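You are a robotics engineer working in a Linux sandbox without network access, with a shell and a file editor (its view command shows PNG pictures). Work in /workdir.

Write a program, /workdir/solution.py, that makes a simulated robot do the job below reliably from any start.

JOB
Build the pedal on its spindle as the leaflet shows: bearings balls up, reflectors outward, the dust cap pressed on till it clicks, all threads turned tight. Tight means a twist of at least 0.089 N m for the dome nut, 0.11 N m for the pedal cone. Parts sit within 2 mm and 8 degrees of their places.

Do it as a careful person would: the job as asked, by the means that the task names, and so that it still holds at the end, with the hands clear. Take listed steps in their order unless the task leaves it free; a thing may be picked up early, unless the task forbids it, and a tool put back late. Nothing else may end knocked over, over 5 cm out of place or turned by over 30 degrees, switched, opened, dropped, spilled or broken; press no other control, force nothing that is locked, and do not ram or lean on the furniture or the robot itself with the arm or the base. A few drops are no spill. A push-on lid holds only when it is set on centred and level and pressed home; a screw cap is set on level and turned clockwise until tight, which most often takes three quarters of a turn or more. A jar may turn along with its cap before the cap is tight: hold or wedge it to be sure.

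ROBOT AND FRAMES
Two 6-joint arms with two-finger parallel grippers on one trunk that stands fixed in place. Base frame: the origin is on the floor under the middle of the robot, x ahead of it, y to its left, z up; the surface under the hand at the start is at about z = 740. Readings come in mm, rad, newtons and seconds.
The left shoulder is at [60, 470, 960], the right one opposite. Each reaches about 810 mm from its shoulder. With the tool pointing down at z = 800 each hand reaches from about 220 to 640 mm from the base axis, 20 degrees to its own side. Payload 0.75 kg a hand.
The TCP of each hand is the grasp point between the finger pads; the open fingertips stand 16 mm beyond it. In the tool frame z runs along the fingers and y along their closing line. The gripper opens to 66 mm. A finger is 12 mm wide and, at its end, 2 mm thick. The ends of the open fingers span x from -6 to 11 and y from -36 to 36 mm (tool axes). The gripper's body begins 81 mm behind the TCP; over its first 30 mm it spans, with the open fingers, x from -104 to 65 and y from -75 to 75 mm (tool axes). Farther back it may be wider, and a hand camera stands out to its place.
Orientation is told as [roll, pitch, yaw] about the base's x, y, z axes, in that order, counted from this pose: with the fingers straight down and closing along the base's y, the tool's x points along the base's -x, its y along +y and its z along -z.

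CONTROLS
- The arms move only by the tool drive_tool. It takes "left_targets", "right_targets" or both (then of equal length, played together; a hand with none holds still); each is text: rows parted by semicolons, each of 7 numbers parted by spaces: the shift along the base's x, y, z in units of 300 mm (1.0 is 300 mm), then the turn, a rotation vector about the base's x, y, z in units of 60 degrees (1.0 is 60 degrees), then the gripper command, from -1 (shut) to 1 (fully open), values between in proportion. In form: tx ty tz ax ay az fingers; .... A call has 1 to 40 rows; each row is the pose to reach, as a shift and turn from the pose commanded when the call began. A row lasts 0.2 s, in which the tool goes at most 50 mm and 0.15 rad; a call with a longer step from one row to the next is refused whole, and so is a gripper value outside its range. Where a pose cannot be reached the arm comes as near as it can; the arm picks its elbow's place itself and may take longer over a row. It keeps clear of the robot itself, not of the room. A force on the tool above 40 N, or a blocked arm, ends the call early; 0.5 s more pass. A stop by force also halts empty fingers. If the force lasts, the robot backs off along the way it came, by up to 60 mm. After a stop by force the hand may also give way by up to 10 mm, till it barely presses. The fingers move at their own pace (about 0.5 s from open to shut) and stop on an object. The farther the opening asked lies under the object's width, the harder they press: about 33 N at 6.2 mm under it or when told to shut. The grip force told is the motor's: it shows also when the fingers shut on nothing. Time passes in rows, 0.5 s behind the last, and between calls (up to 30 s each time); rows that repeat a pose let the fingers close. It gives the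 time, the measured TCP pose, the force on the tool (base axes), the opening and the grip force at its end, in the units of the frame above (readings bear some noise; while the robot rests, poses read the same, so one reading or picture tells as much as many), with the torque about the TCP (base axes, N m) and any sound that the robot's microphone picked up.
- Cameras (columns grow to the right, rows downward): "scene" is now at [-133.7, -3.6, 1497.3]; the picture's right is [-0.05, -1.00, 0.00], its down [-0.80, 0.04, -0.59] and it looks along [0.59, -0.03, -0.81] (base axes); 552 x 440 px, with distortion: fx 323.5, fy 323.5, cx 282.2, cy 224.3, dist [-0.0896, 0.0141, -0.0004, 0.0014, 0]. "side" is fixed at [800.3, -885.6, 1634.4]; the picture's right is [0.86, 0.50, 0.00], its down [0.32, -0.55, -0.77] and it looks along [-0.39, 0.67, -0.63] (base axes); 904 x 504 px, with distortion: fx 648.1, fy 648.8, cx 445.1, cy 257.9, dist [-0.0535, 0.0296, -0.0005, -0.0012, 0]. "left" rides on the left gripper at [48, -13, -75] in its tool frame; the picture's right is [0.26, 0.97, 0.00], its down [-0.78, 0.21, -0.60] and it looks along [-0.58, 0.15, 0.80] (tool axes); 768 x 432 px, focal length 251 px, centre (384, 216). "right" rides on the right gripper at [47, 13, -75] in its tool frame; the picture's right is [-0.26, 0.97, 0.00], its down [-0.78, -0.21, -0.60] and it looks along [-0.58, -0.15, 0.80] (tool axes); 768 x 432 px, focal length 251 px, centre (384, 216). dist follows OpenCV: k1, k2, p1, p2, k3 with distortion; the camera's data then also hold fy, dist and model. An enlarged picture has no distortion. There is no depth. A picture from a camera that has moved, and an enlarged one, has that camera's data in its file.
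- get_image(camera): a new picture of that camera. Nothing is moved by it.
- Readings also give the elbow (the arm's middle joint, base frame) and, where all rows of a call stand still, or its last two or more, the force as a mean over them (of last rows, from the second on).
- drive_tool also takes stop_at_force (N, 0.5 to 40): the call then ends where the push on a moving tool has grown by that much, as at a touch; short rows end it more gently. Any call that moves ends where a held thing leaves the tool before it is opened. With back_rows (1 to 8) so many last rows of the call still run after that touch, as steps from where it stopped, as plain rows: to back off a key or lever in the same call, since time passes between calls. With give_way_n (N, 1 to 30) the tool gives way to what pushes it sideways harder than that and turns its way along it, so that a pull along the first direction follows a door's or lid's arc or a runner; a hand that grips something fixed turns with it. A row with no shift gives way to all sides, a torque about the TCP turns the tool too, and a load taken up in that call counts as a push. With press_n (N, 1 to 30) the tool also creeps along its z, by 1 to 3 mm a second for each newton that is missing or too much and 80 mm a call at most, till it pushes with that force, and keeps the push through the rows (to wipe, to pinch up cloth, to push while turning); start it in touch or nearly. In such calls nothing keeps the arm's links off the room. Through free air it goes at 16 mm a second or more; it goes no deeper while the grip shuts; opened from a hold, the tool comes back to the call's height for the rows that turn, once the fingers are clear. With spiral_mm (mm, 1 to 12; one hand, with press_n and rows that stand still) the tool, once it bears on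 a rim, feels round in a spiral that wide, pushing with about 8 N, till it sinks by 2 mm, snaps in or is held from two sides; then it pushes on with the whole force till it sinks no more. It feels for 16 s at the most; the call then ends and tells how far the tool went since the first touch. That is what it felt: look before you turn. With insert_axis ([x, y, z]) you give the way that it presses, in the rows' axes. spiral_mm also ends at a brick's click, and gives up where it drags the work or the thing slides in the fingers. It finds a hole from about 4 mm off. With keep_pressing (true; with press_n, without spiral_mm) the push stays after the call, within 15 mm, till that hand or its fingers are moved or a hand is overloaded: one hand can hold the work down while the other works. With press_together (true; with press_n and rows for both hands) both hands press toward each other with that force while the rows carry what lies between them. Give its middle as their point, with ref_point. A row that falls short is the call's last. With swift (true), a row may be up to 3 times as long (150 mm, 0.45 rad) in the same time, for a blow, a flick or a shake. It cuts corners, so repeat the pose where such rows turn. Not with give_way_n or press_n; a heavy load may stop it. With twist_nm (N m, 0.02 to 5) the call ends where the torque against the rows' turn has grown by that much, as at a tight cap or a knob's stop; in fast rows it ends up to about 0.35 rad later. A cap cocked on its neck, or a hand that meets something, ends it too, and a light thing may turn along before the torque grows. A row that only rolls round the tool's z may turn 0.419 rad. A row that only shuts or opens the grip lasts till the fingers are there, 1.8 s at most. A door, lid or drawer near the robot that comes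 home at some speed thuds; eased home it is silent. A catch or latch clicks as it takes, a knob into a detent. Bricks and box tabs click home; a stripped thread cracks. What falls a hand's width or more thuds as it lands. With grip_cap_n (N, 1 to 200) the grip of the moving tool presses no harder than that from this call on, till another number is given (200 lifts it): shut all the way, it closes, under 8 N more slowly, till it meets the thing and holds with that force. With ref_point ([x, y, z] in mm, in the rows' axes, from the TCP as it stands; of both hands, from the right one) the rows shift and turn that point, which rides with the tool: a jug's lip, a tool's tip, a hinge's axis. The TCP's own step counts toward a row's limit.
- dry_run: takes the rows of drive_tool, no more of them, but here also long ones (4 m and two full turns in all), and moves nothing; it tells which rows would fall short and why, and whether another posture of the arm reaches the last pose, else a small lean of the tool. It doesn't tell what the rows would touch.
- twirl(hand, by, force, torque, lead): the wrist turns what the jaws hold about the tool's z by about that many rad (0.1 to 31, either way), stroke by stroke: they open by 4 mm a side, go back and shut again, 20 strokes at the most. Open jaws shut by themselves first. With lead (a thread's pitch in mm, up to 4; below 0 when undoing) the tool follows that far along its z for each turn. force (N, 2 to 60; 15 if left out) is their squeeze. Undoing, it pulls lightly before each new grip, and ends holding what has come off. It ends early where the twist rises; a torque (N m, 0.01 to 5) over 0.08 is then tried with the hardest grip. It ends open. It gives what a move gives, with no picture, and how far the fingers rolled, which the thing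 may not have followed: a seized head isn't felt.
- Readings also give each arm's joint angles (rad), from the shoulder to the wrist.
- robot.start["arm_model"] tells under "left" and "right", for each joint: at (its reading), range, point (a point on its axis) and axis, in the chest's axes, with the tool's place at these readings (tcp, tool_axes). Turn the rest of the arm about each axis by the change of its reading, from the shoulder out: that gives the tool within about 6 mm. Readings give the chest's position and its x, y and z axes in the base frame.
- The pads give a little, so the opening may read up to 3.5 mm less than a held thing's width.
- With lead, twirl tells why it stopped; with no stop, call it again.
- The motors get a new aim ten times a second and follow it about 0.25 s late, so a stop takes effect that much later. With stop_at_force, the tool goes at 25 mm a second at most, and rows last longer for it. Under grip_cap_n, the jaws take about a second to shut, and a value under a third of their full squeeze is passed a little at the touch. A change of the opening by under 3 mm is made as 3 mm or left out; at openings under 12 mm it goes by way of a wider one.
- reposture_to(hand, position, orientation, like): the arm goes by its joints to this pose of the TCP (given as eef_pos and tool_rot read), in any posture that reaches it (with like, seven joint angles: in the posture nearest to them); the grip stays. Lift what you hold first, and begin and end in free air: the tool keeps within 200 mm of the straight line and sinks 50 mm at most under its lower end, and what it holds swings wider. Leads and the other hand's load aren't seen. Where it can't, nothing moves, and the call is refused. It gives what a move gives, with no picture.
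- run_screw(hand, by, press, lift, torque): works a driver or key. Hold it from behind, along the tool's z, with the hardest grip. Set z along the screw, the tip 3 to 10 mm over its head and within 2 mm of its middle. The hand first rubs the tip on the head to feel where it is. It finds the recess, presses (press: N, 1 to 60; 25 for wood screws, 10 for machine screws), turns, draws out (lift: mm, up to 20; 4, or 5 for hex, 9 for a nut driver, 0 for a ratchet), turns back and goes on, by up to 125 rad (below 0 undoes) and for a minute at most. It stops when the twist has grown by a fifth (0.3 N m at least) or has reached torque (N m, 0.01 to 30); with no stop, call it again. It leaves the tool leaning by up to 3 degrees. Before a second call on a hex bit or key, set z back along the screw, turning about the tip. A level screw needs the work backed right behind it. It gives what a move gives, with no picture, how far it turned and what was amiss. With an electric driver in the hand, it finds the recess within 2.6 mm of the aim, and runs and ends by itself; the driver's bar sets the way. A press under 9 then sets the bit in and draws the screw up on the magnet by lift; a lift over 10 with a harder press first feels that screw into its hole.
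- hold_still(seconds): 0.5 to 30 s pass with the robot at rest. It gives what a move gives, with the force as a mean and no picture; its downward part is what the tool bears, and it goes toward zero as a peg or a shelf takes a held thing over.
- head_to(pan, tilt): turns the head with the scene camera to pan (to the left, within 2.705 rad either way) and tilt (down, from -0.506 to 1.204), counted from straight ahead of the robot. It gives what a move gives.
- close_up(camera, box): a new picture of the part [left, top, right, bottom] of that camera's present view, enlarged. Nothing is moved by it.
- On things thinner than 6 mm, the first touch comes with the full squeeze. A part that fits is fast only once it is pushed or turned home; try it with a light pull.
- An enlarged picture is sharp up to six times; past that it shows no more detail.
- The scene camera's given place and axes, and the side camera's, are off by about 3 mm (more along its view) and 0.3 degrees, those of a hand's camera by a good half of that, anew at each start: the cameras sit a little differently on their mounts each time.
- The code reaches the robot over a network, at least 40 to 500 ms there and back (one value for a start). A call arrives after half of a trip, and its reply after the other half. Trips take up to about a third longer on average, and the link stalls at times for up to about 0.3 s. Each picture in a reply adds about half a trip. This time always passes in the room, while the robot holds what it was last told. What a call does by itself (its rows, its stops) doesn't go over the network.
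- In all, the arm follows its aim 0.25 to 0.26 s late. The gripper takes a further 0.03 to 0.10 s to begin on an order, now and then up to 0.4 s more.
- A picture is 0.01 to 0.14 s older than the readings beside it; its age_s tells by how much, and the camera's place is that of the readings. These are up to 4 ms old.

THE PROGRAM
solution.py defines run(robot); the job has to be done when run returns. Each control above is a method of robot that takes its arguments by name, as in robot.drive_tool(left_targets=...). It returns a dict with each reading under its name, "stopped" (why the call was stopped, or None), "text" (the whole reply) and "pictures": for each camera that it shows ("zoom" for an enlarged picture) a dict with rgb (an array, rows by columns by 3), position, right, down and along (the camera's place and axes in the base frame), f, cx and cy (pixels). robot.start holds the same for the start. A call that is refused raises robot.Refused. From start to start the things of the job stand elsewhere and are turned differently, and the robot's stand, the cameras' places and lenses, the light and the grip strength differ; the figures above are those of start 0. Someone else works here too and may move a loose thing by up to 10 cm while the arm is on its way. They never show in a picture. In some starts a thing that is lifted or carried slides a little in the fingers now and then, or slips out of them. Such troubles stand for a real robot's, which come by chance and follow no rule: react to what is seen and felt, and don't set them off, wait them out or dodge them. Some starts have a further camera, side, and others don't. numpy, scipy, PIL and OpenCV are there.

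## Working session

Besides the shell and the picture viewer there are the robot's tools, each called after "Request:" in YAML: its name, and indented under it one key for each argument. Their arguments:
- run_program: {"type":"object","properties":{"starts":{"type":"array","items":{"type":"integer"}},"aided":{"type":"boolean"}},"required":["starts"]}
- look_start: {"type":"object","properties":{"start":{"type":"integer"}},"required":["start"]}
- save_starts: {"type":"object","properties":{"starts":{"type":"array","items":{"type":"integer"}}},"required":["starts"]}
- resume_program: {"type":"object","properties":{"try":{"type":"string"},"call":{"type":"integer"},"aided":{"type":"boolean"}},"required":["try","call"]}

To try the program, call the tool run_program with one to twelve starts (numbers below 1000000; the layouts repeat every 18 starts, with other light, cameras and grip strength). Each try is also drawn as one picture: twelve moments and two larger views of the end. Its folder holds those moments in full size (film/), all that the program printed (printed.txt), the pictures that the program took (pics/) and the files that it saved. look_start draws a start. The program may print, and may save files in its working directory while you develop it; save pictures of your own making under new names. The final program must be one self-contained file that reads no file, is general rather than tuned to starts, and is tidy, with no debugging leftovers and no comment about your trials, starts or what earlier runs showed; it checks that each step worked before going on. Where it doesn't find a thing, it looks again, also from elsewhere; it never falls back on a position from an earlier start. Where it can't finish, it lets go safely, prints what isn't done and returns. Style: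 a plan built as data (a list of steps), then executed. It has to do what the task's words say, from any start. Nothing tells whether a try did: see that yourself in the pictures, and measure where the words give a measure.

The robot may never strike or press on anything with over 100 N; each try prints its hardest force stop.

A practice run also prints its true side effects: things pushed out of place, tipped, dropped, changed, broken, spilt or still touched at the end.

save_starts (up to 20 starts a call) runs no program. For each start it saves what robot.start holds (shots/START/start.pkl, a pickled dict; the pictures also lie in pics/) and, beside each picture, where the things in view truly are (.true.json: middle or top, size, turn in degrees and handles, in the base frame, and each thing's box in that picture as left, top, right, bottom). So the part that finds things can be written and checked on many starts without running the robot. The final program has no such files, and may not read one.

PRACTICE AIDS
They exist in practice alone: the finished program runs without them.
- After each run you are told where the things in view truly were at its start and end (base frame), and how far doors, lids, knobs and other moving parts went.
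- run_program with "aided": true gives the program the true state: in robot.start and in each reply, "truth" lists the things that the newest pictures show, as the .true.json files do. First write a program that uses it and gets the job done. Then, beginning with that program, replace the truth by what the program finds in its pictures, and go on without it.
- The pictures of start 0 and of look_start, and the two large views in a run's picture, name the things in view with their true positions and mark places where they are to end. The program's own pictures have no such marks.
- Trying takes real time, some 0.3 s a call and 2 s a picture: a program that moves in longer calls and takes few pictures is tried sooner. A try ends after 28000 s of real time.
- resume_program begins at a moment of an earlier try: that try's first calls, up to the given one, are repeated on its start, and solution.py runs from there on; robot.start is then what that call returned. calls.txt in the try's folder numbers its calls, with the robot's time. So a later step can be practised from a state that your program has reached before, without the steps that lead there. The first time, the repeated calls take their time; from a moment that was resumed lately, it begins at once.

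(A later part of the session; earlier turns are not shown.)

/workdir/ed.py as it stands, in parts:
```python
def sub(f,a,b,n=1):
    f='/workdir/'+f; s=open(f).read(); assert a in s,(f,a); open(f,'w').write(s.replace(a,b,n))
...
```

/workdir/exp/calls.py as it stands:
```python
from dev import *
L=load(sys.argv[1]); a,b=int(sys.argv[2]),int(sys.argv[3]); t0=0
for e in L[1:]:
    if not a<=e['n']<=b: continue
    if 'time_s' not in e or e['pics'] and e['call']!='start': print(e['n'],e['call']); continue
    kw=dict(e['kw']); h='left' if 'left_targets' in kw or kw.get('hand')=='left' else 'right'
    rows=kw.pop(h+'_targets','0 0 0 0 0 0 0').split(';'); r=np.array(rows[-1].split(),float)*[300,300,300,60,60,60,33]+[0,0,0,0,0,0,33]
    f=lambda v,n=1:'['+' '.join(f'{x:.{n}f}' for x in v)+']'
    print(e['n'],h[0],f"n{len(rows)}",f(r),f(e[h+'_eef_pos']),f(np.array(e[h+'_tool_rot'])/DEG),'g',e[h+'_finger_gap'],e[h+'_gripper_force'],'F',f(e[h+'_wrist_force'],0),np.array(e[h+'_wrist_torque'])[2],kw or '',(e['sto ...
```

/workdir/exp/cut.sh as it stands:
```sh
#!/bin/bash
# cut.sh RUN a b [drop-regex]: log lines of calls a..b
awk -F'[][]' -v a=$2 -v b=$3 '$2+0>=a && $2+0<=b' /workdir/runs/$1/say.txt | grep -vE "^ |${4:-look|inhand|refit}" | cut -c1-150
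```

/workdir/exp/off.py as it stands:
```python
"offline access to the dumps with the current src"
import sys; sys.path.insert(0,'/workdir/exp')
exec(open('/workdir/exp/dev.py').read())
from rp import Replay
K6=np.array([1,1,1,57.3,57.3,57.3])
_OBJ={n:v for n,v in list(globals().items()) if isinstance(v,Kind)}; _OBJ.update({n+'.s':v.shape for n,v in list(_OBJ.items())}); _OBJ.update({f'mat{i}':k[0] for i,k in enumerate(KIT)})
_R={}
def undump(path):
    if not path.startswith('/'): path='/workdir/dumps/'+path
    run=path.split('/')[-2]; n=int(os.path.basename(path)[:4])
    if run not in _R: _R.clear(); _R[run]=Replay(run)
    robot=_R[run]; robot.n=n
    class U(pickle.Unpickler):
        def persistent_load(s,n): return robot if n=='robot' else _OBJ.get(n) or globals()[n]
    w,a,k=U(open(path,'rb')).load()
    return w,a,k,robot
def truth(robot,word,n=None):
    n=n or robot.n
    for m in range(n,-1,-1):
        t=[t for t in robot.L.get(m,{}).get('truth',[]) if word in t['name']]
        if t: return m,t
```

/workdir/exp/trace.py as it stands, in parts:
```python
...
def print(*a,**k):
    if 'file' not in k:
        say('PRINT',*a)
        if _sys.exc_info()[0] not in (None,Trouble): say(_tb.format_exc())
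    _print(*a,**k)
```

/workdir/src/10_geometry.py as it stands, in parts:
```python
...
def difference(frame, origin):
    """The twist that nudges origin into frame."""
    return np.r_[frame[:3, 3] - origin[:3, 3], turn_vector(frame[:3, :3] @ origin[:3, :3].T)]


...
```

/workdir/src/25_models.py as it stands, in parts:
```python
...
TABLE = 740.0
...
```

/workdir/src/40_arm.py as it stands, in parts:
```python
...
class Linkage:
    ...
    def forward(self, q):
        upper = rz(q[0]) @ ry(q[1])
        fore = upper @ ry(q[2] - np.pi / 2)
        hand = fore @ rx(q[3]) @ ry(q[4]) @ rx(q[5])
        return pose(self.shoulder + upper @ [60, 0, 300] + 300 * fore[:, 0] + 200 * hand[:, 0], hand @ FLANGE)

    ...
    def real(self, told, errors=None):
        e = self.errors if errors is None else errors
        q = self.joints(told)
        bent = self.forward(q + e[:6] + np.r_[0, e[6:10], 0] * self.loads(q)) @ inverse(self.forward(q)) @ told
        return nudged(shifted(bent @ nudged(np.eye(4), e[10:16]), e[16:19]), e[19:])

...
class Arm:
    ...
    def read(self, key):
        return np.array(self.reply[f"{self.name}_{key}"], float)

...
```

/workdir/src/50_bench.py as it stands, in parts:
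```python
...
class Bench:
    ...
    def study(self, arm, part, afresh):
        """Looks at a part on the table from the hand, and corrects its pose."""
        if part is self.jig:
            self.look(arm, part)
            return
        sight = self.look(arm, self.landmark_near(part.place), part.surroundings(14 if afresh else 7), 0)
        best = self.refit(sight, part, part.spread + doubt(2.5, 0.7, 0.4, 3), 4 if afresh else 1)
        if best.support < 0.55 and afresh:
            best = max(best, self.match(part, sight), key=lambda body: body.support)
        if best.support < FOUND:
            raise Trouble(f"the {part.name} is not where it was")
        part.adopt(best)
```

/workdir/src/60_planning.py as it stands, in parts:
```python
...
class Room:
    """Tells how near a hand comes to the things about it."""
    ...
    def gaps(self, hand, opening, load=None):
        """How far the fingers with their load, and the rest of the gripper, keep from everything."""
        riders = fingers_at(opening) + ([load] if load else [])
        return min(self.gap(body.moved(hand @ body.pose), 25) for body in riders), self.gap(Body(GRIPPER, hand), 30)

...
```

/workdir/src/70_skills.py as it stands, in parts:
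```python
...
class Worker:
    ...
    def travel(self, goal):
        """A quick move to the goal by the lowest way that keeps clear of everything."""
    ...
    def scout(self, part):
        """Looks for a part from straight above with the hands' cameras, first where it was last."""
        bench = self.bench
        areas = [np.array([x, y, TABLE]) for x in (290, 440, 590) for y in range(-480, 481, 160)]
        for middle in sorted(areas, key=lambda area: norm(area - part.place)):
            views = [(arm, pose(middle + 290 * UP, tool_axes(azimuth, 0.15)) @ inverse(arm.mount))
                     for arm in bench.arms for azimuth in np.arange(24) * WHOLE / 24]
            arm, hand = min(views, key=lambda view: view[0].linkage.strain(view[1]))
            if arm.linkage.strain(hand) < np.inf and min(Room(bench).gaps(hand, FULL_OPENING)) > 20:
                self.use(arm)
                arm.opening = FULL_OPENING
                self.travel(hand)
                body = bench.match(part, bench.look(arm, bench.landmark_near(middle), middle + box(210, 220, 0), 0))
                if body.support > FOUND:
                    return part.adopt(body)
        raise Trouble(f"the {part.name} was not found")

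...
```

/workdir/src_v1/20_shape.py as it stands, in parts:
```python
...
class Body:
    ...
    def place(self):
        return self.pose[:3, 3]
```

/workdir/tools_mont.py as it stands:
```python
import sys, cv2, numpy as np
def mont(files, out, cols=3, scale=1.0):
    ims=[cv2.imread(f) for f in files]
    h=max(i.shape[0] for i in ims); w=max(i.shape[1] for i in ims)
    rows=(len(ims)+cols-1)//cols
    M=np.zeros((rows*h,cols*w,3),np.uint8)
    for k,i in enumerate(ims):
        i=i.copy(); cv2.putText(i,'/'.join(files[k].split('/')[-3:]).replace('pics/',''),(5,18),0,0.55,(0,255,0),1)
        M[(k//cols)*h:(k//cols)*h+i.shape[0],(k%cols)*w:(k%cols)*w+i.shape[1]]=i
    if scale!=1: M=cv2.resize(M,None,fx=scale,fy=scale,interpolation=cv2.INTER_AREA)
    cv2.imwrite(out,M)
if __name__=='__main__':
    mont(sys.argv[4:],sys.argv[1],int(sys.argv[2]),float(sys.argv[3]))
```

```bash
cd /workdir && ls dumps/ dumps/039_start2 | tr '\n' ' '; exp/cut.sh 039_start2 255 300 'glide|bands' | cut -c1-200
```

```text
dumps/: 039_start1 039_start11 039_start13 039_start2 039_start3 039_start4 039_start5 039_start7  dumps/039_start2: 0015_travel.pkl 0016_study.pkl 0019_study.pkl 0022_study.pkl 0034_travel.pkl 0036_track_landmarks.pkl 0040_travel.pkl 0041_study.pkl 0043_study.pkl 0046_study.pkl 0054_travel.pkl 0056_track_landmarks.pkl 0060_travel.pkl 0061_study.pkl 0064_study.pkl 0067_study.pkl 0079_travel.pkl 0081_track_landmarks.pkl 0086_travel.pkl 0087_study.pkl 0090_study.pkl 0094_study.pkl 0100_travel.pkl 0101_inspect.pkl 0105_inspect.pkl 0109_inspect.pkl 0114_inspect.pkl 0117_inspect.pkl 0128_unseated.pkl 0130_travel.pkl 0150_unseated.pkl 0152_travel.pkl 0155_travel.pkl 0156_study.pkl 0159_study.pkl 0163_study.pkl 0172_travel.pkl 0173_inspect.pkl 0177_inspect.pkl 0180_inspect.pkl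 0187_inspect.pkl 0191_inspect.pkl 0196_inspect.pkl 0199_inspect.pkl 0203_inspect.pkl 0207_inspect.pkl 0236_unseated.pkl 0238_travel.pkl 0241_travel.pkl 0242_study.pkl 0244_travel.pkl 0245_study.pkl 0248_study.pkl 0251_study.pkl 0260_travel.pkl 0261_recover.pkl 0263_travel.pkl 0265_track_landmarks.pkl 0273_travel.pkl 0274_study.pkl 0276_recover.pkl 0277_travel.pkl 0279_track_landmarks.pkl 0285_travel.pkl 0286_study.pkl 0288_recover.pkl 0289_travel.pkl 0291_track_landmarks.pkl 0297_travel.pkl 0300_travel.pkl 0303_travel.pkl 0304_study.pkl 0306_recover.pkl 0307_travel.pkl 0309_track_landmarks.pkl 0316_travel.pkl 0317_study.pkl 0319_recover.pkl 0320_travel.pkl 0322_track_landmarks.pkl 0329_travel.pkl 0330_study.pkl 0332_recover.pkl 0333_travel.pkl 0335_track_landmarks.pkl 0341_travel.pkl 0344_travel.pkl 0347_travel.pkl 0348_study.pkl 0351_travel.pkl say.txt snap_0.pkl snap_14.pkl snap_154.pkl snap_240.pkl snap_85.pkl [257]   settle 4 [-0.8 -0.8 -1.3 -0.1 0.1 0.1]
[258]   fingers 22.4 -> 30.4 27.2N [0.1 -0.1 1.2 -0.0 -0.0 -0.1]
[260]   inhand studded plate 0.75 [0.3 -0.1 -1.0 0.3 0.1 -0.1] at [3.5 -0.1 16.8]
[261]   ! drive_tool heard: thud | stopped in row 7 (left hand): the held thing left the tool; the commanded pose is now the measured one
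[261] TROUBLE stopped in row 7 (left hand): the held thing left the tool; the commanded pose is now the measured one
[261] PRINT fit the studded plate: stopped in row 7 (left hand): the held thing left the tool; the commanded pose is now the measured one
[261] RECOVER 1 TRUE [239 230 23] tilt 104 yaw 75
[262]   fingers 39.4 -> 39.4 0.2N [0.1 0.0 0.1 0.0 -0.0 -0.0]
[264]   travel [300 480 1010] miss [-0 0 -1 -0 1 0] cpu 0.1
[268] TRACK [0 0 0] [0 0 0] [0 0 0] jig at [316 -6] 68 [([312.0, -6.0], 68.0)] [0.58, 0.53, 0.61]
[270]   match studded plate 0.20 [551 247 764] tilt 99
[271]   match studded plate 0.52 [586 259 765] tilt 99
[272]   match studded plate 0.55 [583 259 766] tilt 103
[272] PLAN studded plate: left w5.9 pitch100 pick lean-5 az-127 put lean72 az-90 at [420 413 747] final=False cost 14.7 cpu 1.5
[274]   travel [565 188 831] miss [2 -3 5 -0 -1 -0] cpu 0.0
[276]  look mat 0.78 [-0.8 -1.9 -0.5 0.2 -0.0 0.1]
[276]   refit studded plate 0.73 [-3.4 1.7 1.3 -79.8 -104.3 -32.2]
[276] TROUBLE no way to take the studded plate was found
[276] PRINT fit the studded plate: no way to take the studded plate was found
[276] RECOVER 2 TRUE [239 230 23] tilt 104 yaw 75
[277]   fingers 25.9 -> 25.3 0.1N [-0.6 0.0 -1.2 -0.0 0.1 0.0]
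[278]   travel [300 480 1010] miss [-0 0 -1 0 0 0] cpu 0.0
[282] TRACK [-0 2 -0] [0 0 0] [0 0 0] jig at [315 -4] 68 [([312.0, -6.0], 68.0)] [0.57, 0.53, 0.61]
[284]   match studded plate 0.55 [584 259 765] tilt 103
[284] PLAN studded plate: left w5.9 pitch100 pick lean-4 az-128 put lean72 az-90 at [420 413 747] final=False cost 14.2 cpu 1.6
[286]   travel [565 189 831] miss [0 -2 1 -0 -0 -0] cpu 0.0
[288]  look mat 0.77 [-0.2 -0.2 -0.6 0.1 0.1 -0.1]
[288]   refit studded plate 0.69 [-3.9 2.1 1.4 -79.7 -104.8 -30.4]
[288] TROUBLE no way to take the studded plate was found
[288] PRINT fit the studded plate: no way to take the studded plate was found
[288] RECOVER 3 TRUE [239 230 23] tilt 104 yaw 75
[289]   fingers 25.9 -> 25.3 0.1N [-0.1 0.0 1.3 -0.1 -0.1 -0.0]
[290]   travel [300 480 1010] miss [-0 0 -1 0 0 0] cpu 0.1
[294] TRACK [0 0 0] [0 0 0] [0 0 0] jig at [315 -4] 68 [([312.0, -6.0], 68.0)] [0.58, 0.53, 0.61]
[296]   match studded plate 0.55 [584 259 765] tilt 103
[298]   travel [604 314 939] miss [0 -1 0 -0 -0 0] cpu 0.0
[300]  look mat 0.82 [1.2 -0.2 0.4 -0.2 0.3 -0.3]
[300]   match studded plate 0.22 [548 364 762] tilt 82
```

```bash
cd /workdir && sed -n 66,275p src/30_fit.py
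```

```text
        best = np.argsort(-clear * np.exp(-0.5 * (fine / reach) ** 2), axis=1)[:, :keep]
        return np.take_along_axis(fine, best, 1), np.take_along_axis(clear, best, 1)

    def response(self, shrink):
        """For eight directions, how much an edge near each pixel of a shrunken picture stands out."""
        if shrink not in self.responses:
            small = cv2.resize(self.light, None, fx=1 / shrink, fy=1 / shrink, interpolation=cv2.INTER_AREA)
            tensor, layers = self._tensor(small, 0.8), []
            for angle in np.arange(8) * np.pi / 8:
                strength = self._strength(tensor, float(np.cos(angle)), float(np.sin(angle)))
                clear = strength ** 2 / (strength ** 2 + (0.04 * shrink ** 0.5) ** 2)
                layers.append(cv2.GaussianBlur(clear, (0, 0), 0.8) - 0.5 * cv2.GaussianBlur(clear, (0, 0), 5))
            self.responses[shrink] = np.pad(layers, ((0, 0), (1, 1), (1, 1)))
        return self.responses[shrink]

    def edginess(self, pixels, normals, shrink):
        directions = np.round(np.arctan2(normals[:, 1], normals[:, 0]) * 8 / np.pi).astype(int) % 8
        return self.lookup(self.response(shrink), directions, pixels, shrink)


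@dataclass(eq=False)
class Sight:
    """Pictures taken from one camera pose, with the bodies that ride along and block the view."""
    pictures: list
    pose: np.ndarray
    spread: np.ndarray = None
    riders: list = field(default_factory=list)

    def samples(self, body, picture, others=()):
        """The body's edge samples in plain view: points, pixels, pixel normals and weights."""
        eye = self.pose[:3, 3]
        points, tangents, weights = body.shape.outline(carry(inverse(body.pose), eye))
        points, tangents = carry(body.pose, points), tangents @ body.pose[:3, :3].T
        back = inverse(self.pose)
        local = carry(back, points)
        pixels = picture.project(local)
        chosen = np.flatnonzero((weights > 0) & (local[:, 2] > 12) & picture.shows(pixels))
        chosen = chosen[~self.hidden(points[chosen], [body, *others])]
        along = picture.project(carry(back, points[chosen] + 0.1 * tangents[chosen])) - pixels[chosen]
        weights = weights[chosen] * np.minimum(1, norm(along, axis=1) * 10 * body.shape.step / 4)
        return points[chosen], pixels[chosen], unit(along)[:, ::-1] * [1, -1], weights, chosen

    def faces(self, body, others=()):
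        """The body's coloured samples in plain view, but for steel that mirrors the table: points and materials."""
        faces = body.shape.faces
        points, normals, materials = carry(body.pose, faces[:, :3]), faces[:, 3:6] @ body.pose[:3, :3].T, faces[:, 6].astype(int)
        rays = unit(self.pose[:3, 3] - points)
        facing = np.sum(rays * normals, 1)
        mirrors = (materials == STEEL) & (2 * facing * normals[:, 2] < rays[:, 2])
        chosen = (facing > 0.15) & ~mirrors & ~self.hidden(points, [body, *others])
        return points[chosen], materials[chosen]

    def pixels(self, picture, points):
        return picture.project(carry(inverse(self.pose), points))

    def likeness(self, body, others=(), weights=None):
        """How well the last picture has the body's colours, from 0 to 1; a map may weigh its pixels."""
        picture = self.pictures[-1]
        points, materials = self.faces(body, others)
        pixels = self.pixels(picture, points)
        fits = picture.lookup(picture.colours, materials, pixels) * (1 if weights is None else picture.lookup(weights, 0, pixels))
        return fits.sum() / (picture.shows(pixels, -1).sum() + 0.5)

    def hidden(self, points, bodies):
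        hidden = np.zeros(len(points), bool)
        for body in {id(b): b for b in bodies}.values():
            hidden |= body.hides(points, self.pose[:3, 3])
        local = carry(inverse(self.pose), points)
        for rider in self.riders:
            hidden |= rider.hides(local, np.zeros(3))
        return hidden

    def pixel_rates(self, picture, points):
        """How the pixels of points move as the points move: N x 2 x 3."""
        local = carry(inverse(self.pose), points)
        axes = self.pose[:3, :3].T
        return picture.f / local[:, 2, None, None] * (axes[:2] - (local[:, :2] / local[:, 2:])[:, :, None] * axes[2])

    def on_level(self, picture, pixels, z):
        """Where the pixels' rays meet the height z."""
        rays = picture.ray(pixels) @ self.pose[:3, :3].T
        return self.pose[:3, 3] + rays * ((z - self.pose[2, 3]) / np.minimum(rays[..., 2:], -1e-3))


def doubt(across, up, tilt, yaw):
    """The covariance of a pose that may be off by so many mm and degrees."""
    return np.diag(np.maximum([across, across, up, tilt * DEG, tilt * DEG, yaw * DEG], 1e-4) ** 2)


def doubt_at(covariance, lever):
    """A pose's covariance, told for an origin that lies farther on by the lever."""
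    shift = np.eye(6)
    shift[:3, 3:] = np.cross(lever, np.eye(3))
    return shift @ covariance @ shift.T


def twist_rates(rates, points, origin):
    """Extends rates by a point's shift to rates by a twist about the origin."""
    arms = (points - origin).reshape(len(points), *[1] * (rates.ndim - 2), 3)
    return np.concatenate([rates, np.cross(arms, rates)], -1)


def fit(sights, bodies, others=(), reaches=(12, 6, 3), priors=None, free=None):
    """Refines the sights and bodies that have a spread, and rates each body's support from 0 to 1.

    Returns the covariance of each of them.
    """
    free = free or [item for item in [*sights, *bodies] if item.spread is not None]
    column = {item: 6 * k for k, item in enumerate(free)}
    means = {item: (priors or {}).get(item, item.pose) for item in free}
    stiffness = block_diag(np.zeros((0, 0)), *[np.linalg.inv(item.spread) for item in free])
    everything = [*bodies, *others]
    system = stiffness
    for reach in reaches:
        blocks = []
        for sight, (index, body) in itertools.product(sights, enumerate(bodies)):
            for picture in sight.pictures:
                points, pixels, normals, weights, _ = sight.samples(body, picture, everything)
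                if len(points):
                    slopes = np.einsum("ni,nij->nj", normals, sight.pixel_rates(picture, points))
                    rows = np.zeros((len(points), len(stiffness)))
                    for item, sign in ((body, 1), (sight, -1)):
                        if item in column:
                            rows[:, column[item]:column[item] + 6] = sign * twist_rates(slopes, points, item.pose[:3, 3])
                    blocks.append((rows, weights, np.full(len(points), index), norm(slopes, axis=1), *picture.crossings(pixels, normals, reach)))
        if not blocks:
            for body in bodies:
                body.support = 0.0
            break
        rows, weights, owners, scales, offsets, clear = (np.concatenate(part) for part in zip(*blocks))
        drift = np.concatenate([difference(item.pose, means[item]) for item in free] + [np.zeros(0)])
        step = np.zeros(len(stiffness))
        for width in np.geomspace(reach / 2, max(reach / 5, 1.0), 6):
            odds = clear * np.exp(-0.5 * ((offsets - (rows @ step)[:, None]) / width) ** 2)
            total = odds.sum(1) + 1e-9
            trust = weights * total / (total + 0.25) / (width ** 2 + (0.25 * scales) ** 2)
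            system = rows.T @ (rows * trust[:, None]) + stiffness
            step = np.linalg.solve(system, rows.T @ (trust * (odds * offsets).sum(1) / total) - stiffness @ drift)
        for item, k in column.items():
            item.pose = nudged(item.pose, step[k:k + 6])
        match = (np.sqrt(clear) * np.exp(-0.5 * ((offsets - (rows @ step)[:, None]) / 1.8) ** 2)).max(1)
        for index, body in enumerate(bodies):
            mine = weights * (owners == index)
            body.support = float(mine @ match / (mine.sum() + 2))
    covariance = np.linalg.inv(system)
    return {item: covariance[k:k + 6, k:k + 6] for item, k in column.items()}


def search(sight, bodies, mover, others=(), count=2500, keep=3):
    """Likely poses of the mover, a body or the sight itself, within about twice its spread."""
    random = np.random.default_rng(0)
    origin, layers = mover.pose[:3, 3], []
    for picture in sight.pictures:
        found = [sight.samples(body, picture, [*bodies, *others])[:4] for body in bodies]
        points, pixels, normals, weights = (np.concatenate(part) for part in zip(*found))
        if len(points) > 5:
            some = slice(None, None, 1 + len(points) // 260)
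            rates = twist_rates(sight.pixel_rates(picture, points[some]), points[some], origin)
            layers.append((picture, pixels[some], rates * (-1 if mover is sight else 1), normals[some], weights[some]))
    if not layers:
        return [mover.pose]
    stiffness = np.linalg.inv(mover.spread)
    metric = sum(np.einsum("nij,nik->jk", rates, rates) / len(rates) for _, _, rates, _, _ in layers) / len(layers)
    travel = np.sqrt(np.trace(metric @ mover.spread))

    def rate(twists, shrink):
        total = -0.012 * np.sum(twists @ stiffness * twists, 1)
        for picture, pixels, rates, normals, weights in layers:
            spots = (pixels.ravel() + twists @ rates.reshape(-1, 6).T).reshape(len(twists), -1, 2)
            total = total + picture.edginess(spots, normals, shrink) @ weights / weights.sum() / len(layers)
        return total

    def distinct(twists, scores, number, apart):
        chosen = []
        for k in np.argsort(-scores)[:400]:
            if all((twists[k] - c) @ metric @ (twists[k] - c) > apart ** 2 for c in chosen):
                chosen.append(twists[k])
                if len(chosen) == number:
                    break
        return np.array(chosen)

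    shrink = 4 if travel > 30 else 2
    twists = 1.15 * random.normal(size=(count, 6)) @ np.linalg.cholesky(mover.spread).T
    twists[0] = 0
    for width in (2.5, 1.5, 0.9):
        seeds = distinct(twists, rate(twists, shrink), 12, 2.5 * shrink)
        jitter = np.linalg.cholesky(np.linalg.inv(metric / (0.6 * width * shrink) ** 2 + 4 * stiffness))
        twists = np.vstack([seeds, np.repeat(seeds, count // 30, 0) + random.normal(size=(len(seeds) * (count // 30), 6)) @ jitter.T])
    return [nudged(mover.pose, t) for t in distinct(twists, rate(twists, 2), keep, 2.5 * shrink)]


def settle_on(sight, bodies, mover, others=(), keep=3):
    """Puts the mover at the best of its likely poses, and tells the bodies' support there."""
    start, tried = mover.pose, []
    for candidate in search(sight, bodies, mover, others, keep=keep):
        mover.pose = candidate
        fit([sight], bodies, others, (8, 4, 3), {mover: start}, [mover])
        drift = difference(mover.pose, start)
        supports = [body.support for body in bodies]
        tried.append((np.mean(supports) - 0.003 * drift @ np.linalg.solve(mover.spread, drift), mover.pose, supports))
    _, mover.pose, supports = max(tried, key=lambda outcome: outcome[0])
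    for body, support in zip(bodies, supports):
        body.support = support
    return np.mean(supports)
```

```bash
cd /workdir && ls runs/039_start2/ov | sed -n '1,400p' | grep -E '^02(7|8)' | tr '\n' ' '; python tools_mont.py v/m.png 2 0.8 runs/039_start2/ov/0272_mstu.jpg runs/039_start2/ov/0276_r.jpg runs/039_start2/ov/0276_w.jpg runs/039_start2/ov/0300_mstu.jpg
```

```text
0270_mstu.jpg 0271_mstu.jpg 0272_mstu.jpg 0276_r.jpg 0276_w.jpg 0284_mstu.jpg 0288_r.jpg 0288_w.jpg 
```

View /workdir/v/m.png

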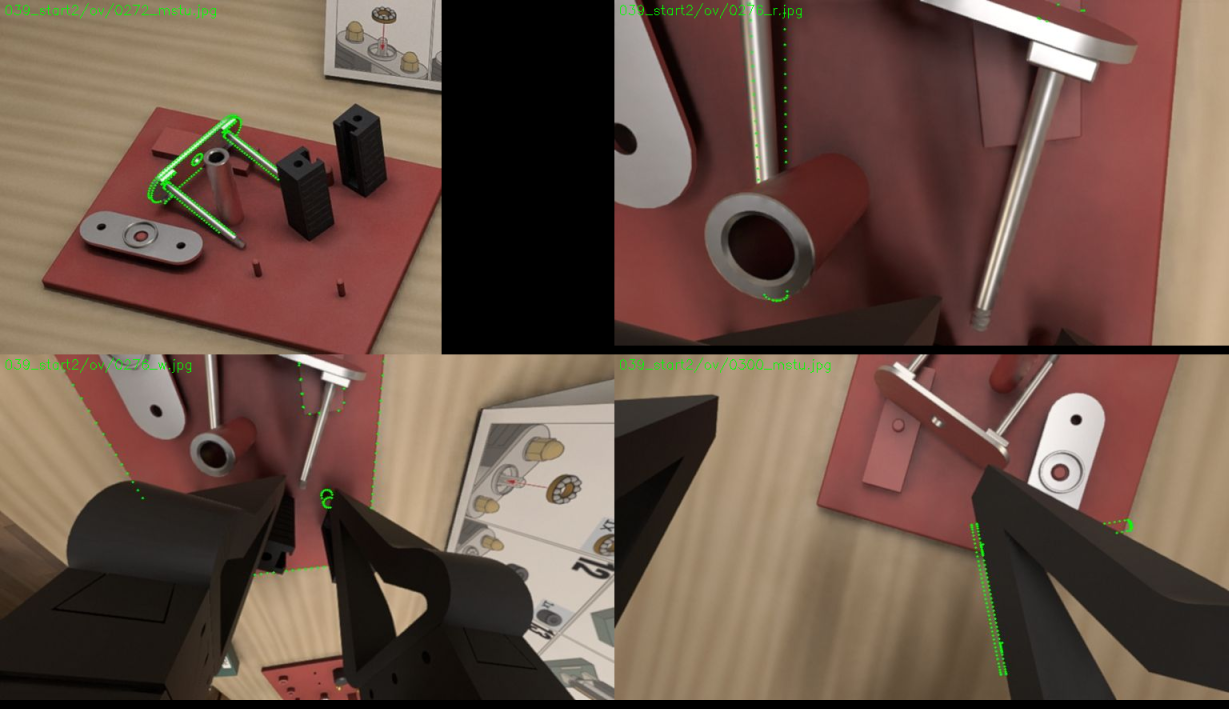

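```bash
cd /workdir && python - <<'E'
from ed import *
sub('src/50_bench.py','''4 if afresh else 1)''','''4 if afresh and part.kind.radius < 30 else 1)''',1)
sub('src/70_skills.py','''        areas = [np.array([x, y, TABLE]) for x in (290, 440, 590) for y in range(-480, 481, 160)]
''','''        areas = [np.array([x, y, TABLE]) for x, y in (part.place[:2], *itertools.product((290, 440, 590), range(-480, 481, 160)))]
''',1)
E
exp/cut.sh 039_start11 0 30 'bands|match' | cut -c1-220; cd exp; python calls.py 039_start11 14 19 | cut -c1-400; cd ..; exp/cut.sh 039_start7 795 812 'bands|match' | cut -c1-220
```

```text
[0] ===== 0 find the parts real 0 cpu 1
[14] ===== 1 bring the jig within reach real 87 cpu 23
[15] ===== 2 fit the seal real 89 cpu 23
[15] PLAN seal: left w24.0 pitch30 pick lean30 az-92 put lean30 az-31 at [414 79 774] final=True cost 4.4 cpu 0.5
[17]   ! drive_tool stopped in row 17 (left hand): the force on the tool passed its limit at 40 N (the readings are from after the stop); the commande
[17] TROUBLE stopped in row 17 (left hand): the force on the tool passed its limit at 40 N (the readings are from after the stop); the commanded pose 
[17] PRINT fit the seal: stopped in row 17 (left hand): the force on the tool passed its limit at 40 N (the readings are from after the stop); the com
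[17] RECOVER 1 TRUE [-3 -116 18] tilt 0 yaw 98
[18]   fingers 44.0 -> 42.6 0.0N [-1.0 -0.2 -0.3 0.1 0.2 -0.1]
[19]   travel [300 480 1010] miss [-3 0 4 -1 -0 1] cpu 0.0
[25] TRACK [-83 -24 21] [0 0 0] [0 0 0] jig at [330 55] 170 [([335.0, 54.0], 170.0)] [0.51, 0.17, 0.2, 0.71, 0.69, 0.74]
[27] PLAN seal: left w24.0 pitch30 pick lean29 az-17 put lean30 az-25 at [330 55 774] final=True cost 4.5 cpu 0.5
[29]   travel [297 -53 830] miss [-1 1 -6 1 0 -0] cpu 0.1
[30]   inhand mount 0.93 [0.0 1.3 4.5 0.1 0.0 -0.1] at [46.9 -11.6 -71.1]
14 l n1 [0.0 0.0 0.0 0.0 0.0 0.0 33.0] [300.4 479.5 1004.6] [-0.1 1.3 0.0] g 66.0 0.1 F [11 -1 3] 0.07 {'hand': 'left', 'position': [np.float64(300.0), np.float64(480.0), np.float64(1010.0)], 'orientation': [0, 0, 0]} 
15 l n1 [0.0 0.0 0.0 0.0 0.0 0.0 33.0] [300.4 479.5 1004.6] [-0.1 1.3 0.0] g 66.0 0.1 F [11 -2 3] 0.01 {'hand': 'left', 'position': [np.float64(300.0), np.float64(480.0), np.float64(1010.0)], 'orientation': [0, 0, 0]} 
16 l n1 [0.0 0.0 0.0 0.0 0.0 0.0 33.0] [300.4 479.5 1004.6] [-0.1 1.3 0.0] g 66.0 0.1 F [11 -1 4] 0.04 {'hand': 'left', 'position': [np.float64(300.0), np.float64(480.0), np.float64(1010.0)], 'orientation': [0, 0, 0]} 
17 l n19 [31.0 -514.2 -170.0 -24.6 -23.8 -89.9 44.0] [311.1 49.5 876.0] [-5.5 -26.3 -77.8] g 42.6 0.1 F [-8 8 4] 0.47  stopped in row 17 (left hand): the force
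18 l n2 [0.0 0.0 0.0 0.0 0.0 0.0 44.0] [310.1 49.3 875.7] [-5.7 -26.2 -77.8] g 42.6 0.0 F [-3 2 6] 0.29  
19 l n17 [-11.8 435.1 123.0 22.7 20.0 78.0 44.0] [303.5 480.0 1005.5] [0.6 0.1 -0.5] g 44.1 0.1 F [-9 -1 -4] 0.01  
[795]   glide [-1.4 -1.0 -2.3 -0.3 0.4 0.1] F [9 15 13] 10.1 push 0 z 117.3
[796]   glide [-1.3 -0.8 -2.3 -0.3 0.4 -0.0] F [9 17 14] 10.1 push 3 z 117.3
[797]   glide [-0.9 -0.2 -2.3 -0.0 0.3 -0.2] F [-1 -4 10] 10.1 push 6 z 117.4
[798]   glide [-0.8 -0.2 -2.3 -0.2 0.3 -0.1] F [-2 -5 13] 10.3 push 10 z 117.4
[799]   glide [-0.9 -0.2 -2.3 -0.2 0.3 0.1] F [-7 -12 13] 10.3 push 13 z 117.4
[800]   glide [-0.9 -0.3 -2.2 -0.2 0.3 0.0] F [-1 -3 19] 10.3 push 16 z 117.3
[801]   glide [-0.9 -0.2 -2.2 -0.2 0.3 -0.1] F [6 12 24] 10.3 push 19 z 117.3
[802]   ! drive_tool stopped in row 1 (right hand): the force on the tool passed its limit at 40 N (the readings are from after the stop); the command
[802]   glide [-0.8 -0.1 -2.5 -0.3 0.3 0.0] F [-4 -5 1] 10.1 push 23 z 117.6
[803]   glide [-1.0 -0.1 -1.9 -0.2 0.2 -0.4] F [-6 -10 28] 10.1 push 26 z 117.0
[804]   ! drive_tool stopped in row 1 (right hand): the force on the tool passed its limit at 40 N (the readings are from after the stop); the command
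[804]   glide [-0.6 -0.0 -2.4 -0.3 0.2 -0.2] F [-8 -14 -2] 10.1 push 27 z 117.5
[804]   NOTE pushed [-0.6 -0.1 -1.4 -0.3 0.2 -0.2] [-8 -14 -2]
[805]   glide [-0.5 0.8 2.6 0.3 0.0 -0.1] F [-1 -1 -7] 29.1
[806]   glide [-0.0 1.3 5.9 0.6 -0.2 0.2] F [-1 -4 -8] 29.1
[808]  look jig 0.87 [-0.7 -0.3 -1.3 -0.3 0.2 0.0]
[808]   refit washer 0.81 [-0.3 -0.1 -0.8 0.1 0.2 -0.0]
[808]   refit washer 0.81 [-0.4 -0.5 -2.7 -0.4 -0.2 0.0]
[808]   SEATED 0.8 from 3 washer 0.81 [-0.3 -0.1 -0.8 0.1 0.2 -0.0] TRUE [8 30 115] tilt 0 yaw 71
[809]   travel [300 -480 1010] miss [0 1 -0 0 -0 -0] cpu 0.0
[810] ===== 13 screw on the first dome nut real 1316 cpu 109
[810] PLAN dome nut: right w13.1 pitch0 pick lean0 az6 put lean0 az-166 at [286 -31 856] final=True cost -0.0 cpu 0.0
[812]   travel [517 -231 833] miss [0 1 -1 0 0 0] cpu 0.0
```

```bash
cd /workdir/exp && ls ../dumps/039_start11 | head -12 | tr '\n' ' '; cat > t1.py <<'E'
exec(open('/workdir/exp/off.py').read())
import glob
later=sorted(glob.glob('/workdir/dumps/039_start11/*_travel.pkl'))[12]
w2,_,_,_=undump(later); e=w2.bench.arms[0].linkage.errors; print(later,e.round(3))
w,a,k,robot=undump('039_start11/0016_travel.pkl')
arm=w.arm; room=Room(w.bench); paths=[]
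arm.follow=lambda p,**k: paths.append(p)
w.travel(*a)
for q in paths[0]:
    t=arm.linkage.forward(q); h=arm.linkage.real(t); h2=arm.linkage.real(t,e)
    print(h[:3,3].round(), np.round(room.gaps(h,66)), h2[:3,3].round(), np.round(room.gaps(h2,66)), (difference(h2,h)*K6).round())
E
python t1.py
```

```text
0016_travel.pkl 0017_recover.pkl 0018_travel.pkl 0020_track_landmarks.pkl 0028_travel.pkl 0029_study.pkl 0033_study.pkl 0037_study.pkl 0043_travel.pkl 0044_inspect.pkl 0051_inspect.pkl 0055_inspect.pkl /workdir/dumps/039_start11/0215_travel.pkl [ -0.02   0.01  -0.01   0.06  -0.01  -0.01  -0.    -0.     0.     0.01  -0.29   0.27  -0.1    0.     0.    -0.   -10.98  -1.19   0.72   0.31  -0.03   0.17   0.     0.
   0.  ]
[302. 450. 994.] [25 30] [298. 455. 997.] [25 30] [-4.  6.  3.  3. -1. -1.]
[304. 420. 984.] [25 30] [301. 424. 986.] [25 30] [-3.  5.  2.  3. -1. -1.]
[306. 390. 974.] [25 30] [303. 393. 976.] [25 30] [-3.  4.  2.  3. -2. -1.]
[307. 360. 963.] [25 30] [304. 362. 965.] [25 30] [-3.  2.  2.  3. -2. -2.]
[309. 330. 953.] [25 30] [306. 331. 955.] [25 30] [-3.  1.  2.  2. -2. -2.]
[311. 300. 943.] [25 30] [307. 300. 944.] [25 30] [-4.  0.  2.  2. -2. -2.]
[313. 270. 933.] [25 30] [309. 269. 934.] [25 30] [-4. -1.  1.  2. -2. -2.]
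[314. 240. 922.] [25 30] [310. 238. 924.] [25 30] [-5. -2.  1.  2. -2. -2.]
[316. 210. 912.] [25 30] [311. 208. 913.] [25 30] [-6. -3.  1.  2. -2. -2.]
[318. 180. 902.] [25 30] [311. 177. 903.] [25 30] [-6. -3.  1.  2. -2. -2.]
[320. 150. 892.] [25 30] [312. 146. 892.] [25 30] [-7. -4.  1.  1. -2. -2.]
[321. 120. 881.] [25 30] [313. 116. 882.] [25 30] [-8. -4.  0.  1. -2. -2.]
[323.  90. 871.] [25 30] [314.  86. 871.] [25 30] [-9. -5.  0.  1. -2. -2.]
[325.  61. 861.] [25 30] [315.  56. 861.] [25 30] [-10.  -5.  -0.   1.  -2.  -2.]
[327.  31. 850.] [25 30] [316.  26. 850.] [25 30] [-11.  -5.  -0.   1.  -2.  -2.]
[328.   1. 840.] [21. 16.] [317.  -4. 840.] [25. 21.] [-11.  -5.  -0.   1.  -3.  -2.]
[330. -23. 832.] [25. 28.] [318. -29. 831.] [25 30] [-12.  -5.  -1.   1.  -3.  -2.]
[330. -29. 830.] [25 30] [318. -34. 829.] [25 30] [-12.  -5.  -1.   1.  -3.  -2.]
```

```bash
cd /workdir && ls runs/039_start11 | grep -v snap; cat runs/039_start11/printed.txt | tail -20; grep -il "hardest" -r runs/039_start11 --include=*.txt --include=*.json; for d in runs/039_start*; do echo $d; grep -h "TRACK" $d/say.txt | cut -c1-110 | awk '{print "   "$0}' | grep -v "\[0 0 0\] \[0 0 0\] \[0 0 0\]"; done
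```

```text
calls.txt
film
film.png
log.pkl
ov
pics
printed.txt
say.txt
solution.py
fit the seal: stopped in row 17 (left hand): the force on the tool passed its limit at 40 N (the readings are from after the stop); the commanded pose is now the measured one
fit the second reflector: the reflector is not in its seat
fit the second reflector: no way to take the reflector was found
The pedal is built.
runs/039_start1
   [38] TRACK [10 -9 -2] [0 0 0] [0 0 0] jig at [463 -10] -58 [([460.0, -12.0], -58.0)] [0.54, 0.54, 0.54, 0.66, 
   [61] TRACK [29 -1 0] [0 0 0] [0 0 0] jig at [399 -6] -59 [([396.0, -8.0], -59.0)] [0.53, 0.53, 0.53, 0.66, 0.7
   [86] TRACK [10 -10 2] [0 0 0] [0 0 0] jig at [361 -10] -55 [([358.0, -12.0], -55.0)] [0.54, 0.2, 0.29, 0.68, 0
runs/039_start11
   [25] TRACK [-83 -24 21] [0 0 0] [0 0 0] jig at [330 55] 170 [([335.0, 54.0], 170.0)] [0.51, 0.17, 0.2, 0.71, 0
runs/039_start13
   [38] TRACK [28 -0 -0] [0 0 0] [0 0 0] jig at [406 1] -137 [([407.0, 0.0], -137.0)] [0.21, 0.46, 0.46, 0.64, 0.
   [58] TRACK [30 -1 0] [0 0 0] [0 0 0] jig at [345 -1] -136 [([346.0, -3.0], -135.0)] [0.39, 0.46, 0.46, 0.64, 0
   [77] TRACK [7 6 -0] [0 0 0] [0 0 0] jig at [318 -8] -137 [([318.0, -9.0], -137.0)] [0.66, 0.69, 0.66]
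runs/039_start2
   [39] TRACK [-2 8 0] [0 0 0] [0 0 0] jig at [436 -22] 69 [([433.0, -24.0], 69.0)] [0.67, 0.72, 0.6]
   [59] TRACK [-2 5 -0] [0 0 0] [0 0 0] jig at [346 -8] 68 [([342.0, -10.0], 68.0)] [0.67, 0.72, 0.61]
   [282] TRACK [-0 2 -0] [0 0 0] [0 0 0] jig at [315 -4] 68 [([312.0, -6.0], 68.0)] [0.57, 0.53, 0.61]
runs/039_start3
   [35] TRACK [2 3 0] [0 0 0] [0 0 0] jig at [386 -23] 179 [([386.0, -23.0], 179.0)] [0.75, 0.66, 0.72]
   [54] TRACK [3 2 0] [0 0 0] [0 0 0] jig at [344 -5] 179 [([344.0, -4.0], 179.0)] [0.73, 0.65, 0.72]
runs/039_start4
   [38] TRACK [14 -0 -0] [0 0 0] [0 0 0] jig at [365 -0] 154 [([361.0, 1.0], 154.0)] [0.66, 0.66, 0.21, 0.67, 0.6
   [56] TRACK [4 -3 -0] [0 0 0] [0 0 0] jig at [335 8] 153 [([331.0, 9.0], 153.0)] [0.68, 0.65, 0.68]
runs/039_start5
   [33] TRACK [-1 -5 -0] [0 0 0] [0 0 0] jig at [419 93] -22 [([419.0, 87.0], -22.0)] [0.66, 0.69, 0.68]
   [1603] TRACK [-2 0 -1] [0 0 0] [0 0 0] jig at [417 93] -23 [([418.0, 88.0], -23.0)] [0.16, 0.17, 0.14, 0.16, 0
   [2746] TRACK [-2 2 -0] [0 0 0] [0 0 0] jig at [415 95] -23 [([416.0, 90.0], -23.0)] [0.16, 0.15, 0.14, 0.17, 0
runs/039_start7
   [49] TRACK [-2 3 -2] [0 0 0] [0 0 0] jig at [344 7] -105 [([349.0, 10.0], -105.0)] [0.71, 0.72, 0.7]
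   [67] TRACK [1 6 -1] [0 0 0] [0 0 0] jig at [296 1] -107 [([300.0, 4.0], -107.0)] [0.71, 0.72, 0.7]
   [554] TRACK [-1 -1 1] [0 0 0] [0 0 0] jig at [294 -0] -106 [([298.0, 4.0], -105.0)] [0.18, 0.16, 0.13, 0.34, 0
```

```bash
cd /workdir/exp && cat > t2.py <<'E'
import pickle,sys,glob,numpy as np
def load(run):
    L=[]
    with open(f'/workdir/runs/{run}/log.pkl','rb') as f:
        while True:
            try: L.append(pickle.load(f))
            except EOFError: break
            if len(L)>int(sys.argv[2]): break
    return L
L=load(sys.argv[1])
for e in L:
    j=[t for t in e.get('truth',[]) if 'spindle' in t['name']]
    print(e['n'],e['call'],e.get('time_s'),[(t['centre'],t['yaw']) for t in j],list(e['pics']))
print(L[17]['text'])
E
python t2.py 039_start11 24; head -30 ../runs/039_start11/calls.txt | cut -c1-150
```

```text
0 start 0.0 [([419.0, 78.0, 805.0], 149.0)] ['scene', 'right', 'left', 'side']
1 reposture_to 1.9 [([419.0, 78.0, 805.0], 149.0)] []
2 reposture_to 4.0 [([419.0, 78.0, 805.0], 149.0)] []
3 head_to 5.2 [([419.0, 78.0, 805.0], 149.0)] []
4 get_image None [([419.0, 78.0, 805.0], 149.0)] ['scene']
5 close_up None [([419.0, 78.0, 805.0], 149.0)] ['zoom']
6 close_up None [([419.0, 78.0, 805.0], 149.0)] ['zoom']
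7 close_up None [([419.0, 78.0, 805.0], 149.0)] ['zoom']
8 close_up None [([419.0, 78.0, 805.0], 149.0)] ['zoom']
9 close_up None [([419.0, 78.0, 805.0], 149.0)] ['zoom']
10 close_up None [([419.0, 78.0, 805.0], 149.0)] ['zoom']
11 close_up None [([419.0, 78.0, 805.0], 149.0)] ['zoom']
12 close_up None [([419.0, 78.0, 805.0], 149.0)] ['zoom']
13 close_up None [([419.0, 78.0, 805.0], 149.0)] ['zoom']
14 reposture_to 30.1 [([419.0, 78.0, 805.0], 149.0)] []
15 reposture_to 31.2 [([419.0, 78.0, 805.0], 149.0)] []
16 reposture_to 32.5 [([419.0, 78.0, 805.0], 149.0)] []
17 drive_tool 36.5 [([337.0, 53.0, 807.0], 170.0)] []
18 drive_tool 37.5 [([336.0, 53.0, 806.0], 170.0)] []
19 drive_tool 41.6 [([335.0, 54.0, 805.0], 170.0)] []
20 reposture_to 42.4 [([335.0, 54.0, 805.0], 170.0)] []
21 close_up None [([335.0, 54.0, 805.0], 170.0)] ['zoom']
22 close_up None [([335.0, 54.0, 805.0], 170.0)] ['zoom']
23 close_up None [([335.0, 54.0, 805.0], 170.0)] ['zoom']
24 close_up None [([335.0, 54.0, 805.0], 170.0)] ['zoom']
time_s: 36.5
left_eef_pos: [311.1, 49.5, 876.0]
left_tool_rot: [-0.096, -0.459, -1.358]
left_wrist_force: [-8.1, 8.0, 3.7]
left_wrist_torque: [-0.14, -0.27, 0.47]
left_finger_gap: 42.6
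left_gripper_force: 0.1
left_joint angles: [0.92, 0.37, 0.0, 1.78, 0.463, 0.663, -0.78]
left_elbow: [159.0, 339.8, 1217.9]
right_eef_pos: [300.5, -479.5, 1005.2]
right_tool_rot: [0.0, 0.024, -0.003]
right_wrist_force: [-0.7, 0.1, -1.6]
right_wrist_torque: [0.0, -0.22, 0.01]
right_finger_gap: 66.0
right_gripper_force: 0.1
right_joint angles: [-0.038, -0.356, 0.0, 2.119, 0.0, 1.405, -0.037]
right_elbow: [11.2, -468.0, 1262.0]
left joints allow a turn about the tool's z of: [2.269, -3.84]
chest position: [-0.2, 0.1, 960.1]
chest axes: [[1.0, 0.0, 0.0003], [0.0, 1.0, -0.0002], [-0.0003, 0.0002, 1.0]]
head pan, tilt: [0.0, 0.92]
stops so far: 1, the hardest at 40 N
stopped in row 17 (left hand): the force on the tool passed its limit at 40 N (the readings are from after the stop); the commanded pose is now the measured one
1 1.9 s reposture_to
2 4.0 s reposture_to
3 5.2 s head_to
4 5.3 s get_image
5 5.5 s close_up
6 10.3 s close_up
7 10.7 s close_up
8 11.1 s close_up
9 11.7 s close_up
10 19.1 s close_up
11 24.2 s close_up
12 27.1 s close_up
13 29.0 s close_up
14 30.1 s reposture_to
15 31.2 s reposture_to
16 32.5 s reposture_to
17 36.5 s drive_tool
18 37.5 s drive_tool
19 41.6 s drive_tool
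20 42.4 s reposture_to
21 42.5 s close_up
22 42.9 s close_up
23 44.2 s close_up
24 44.5 s close_up
25 44.8 s close_up
26 45.8 s reposture_to
27 46.0 s close_up
28 47.5 s reposture_to
29 52.6 s drive_tool
30 52.8 s close_up
```

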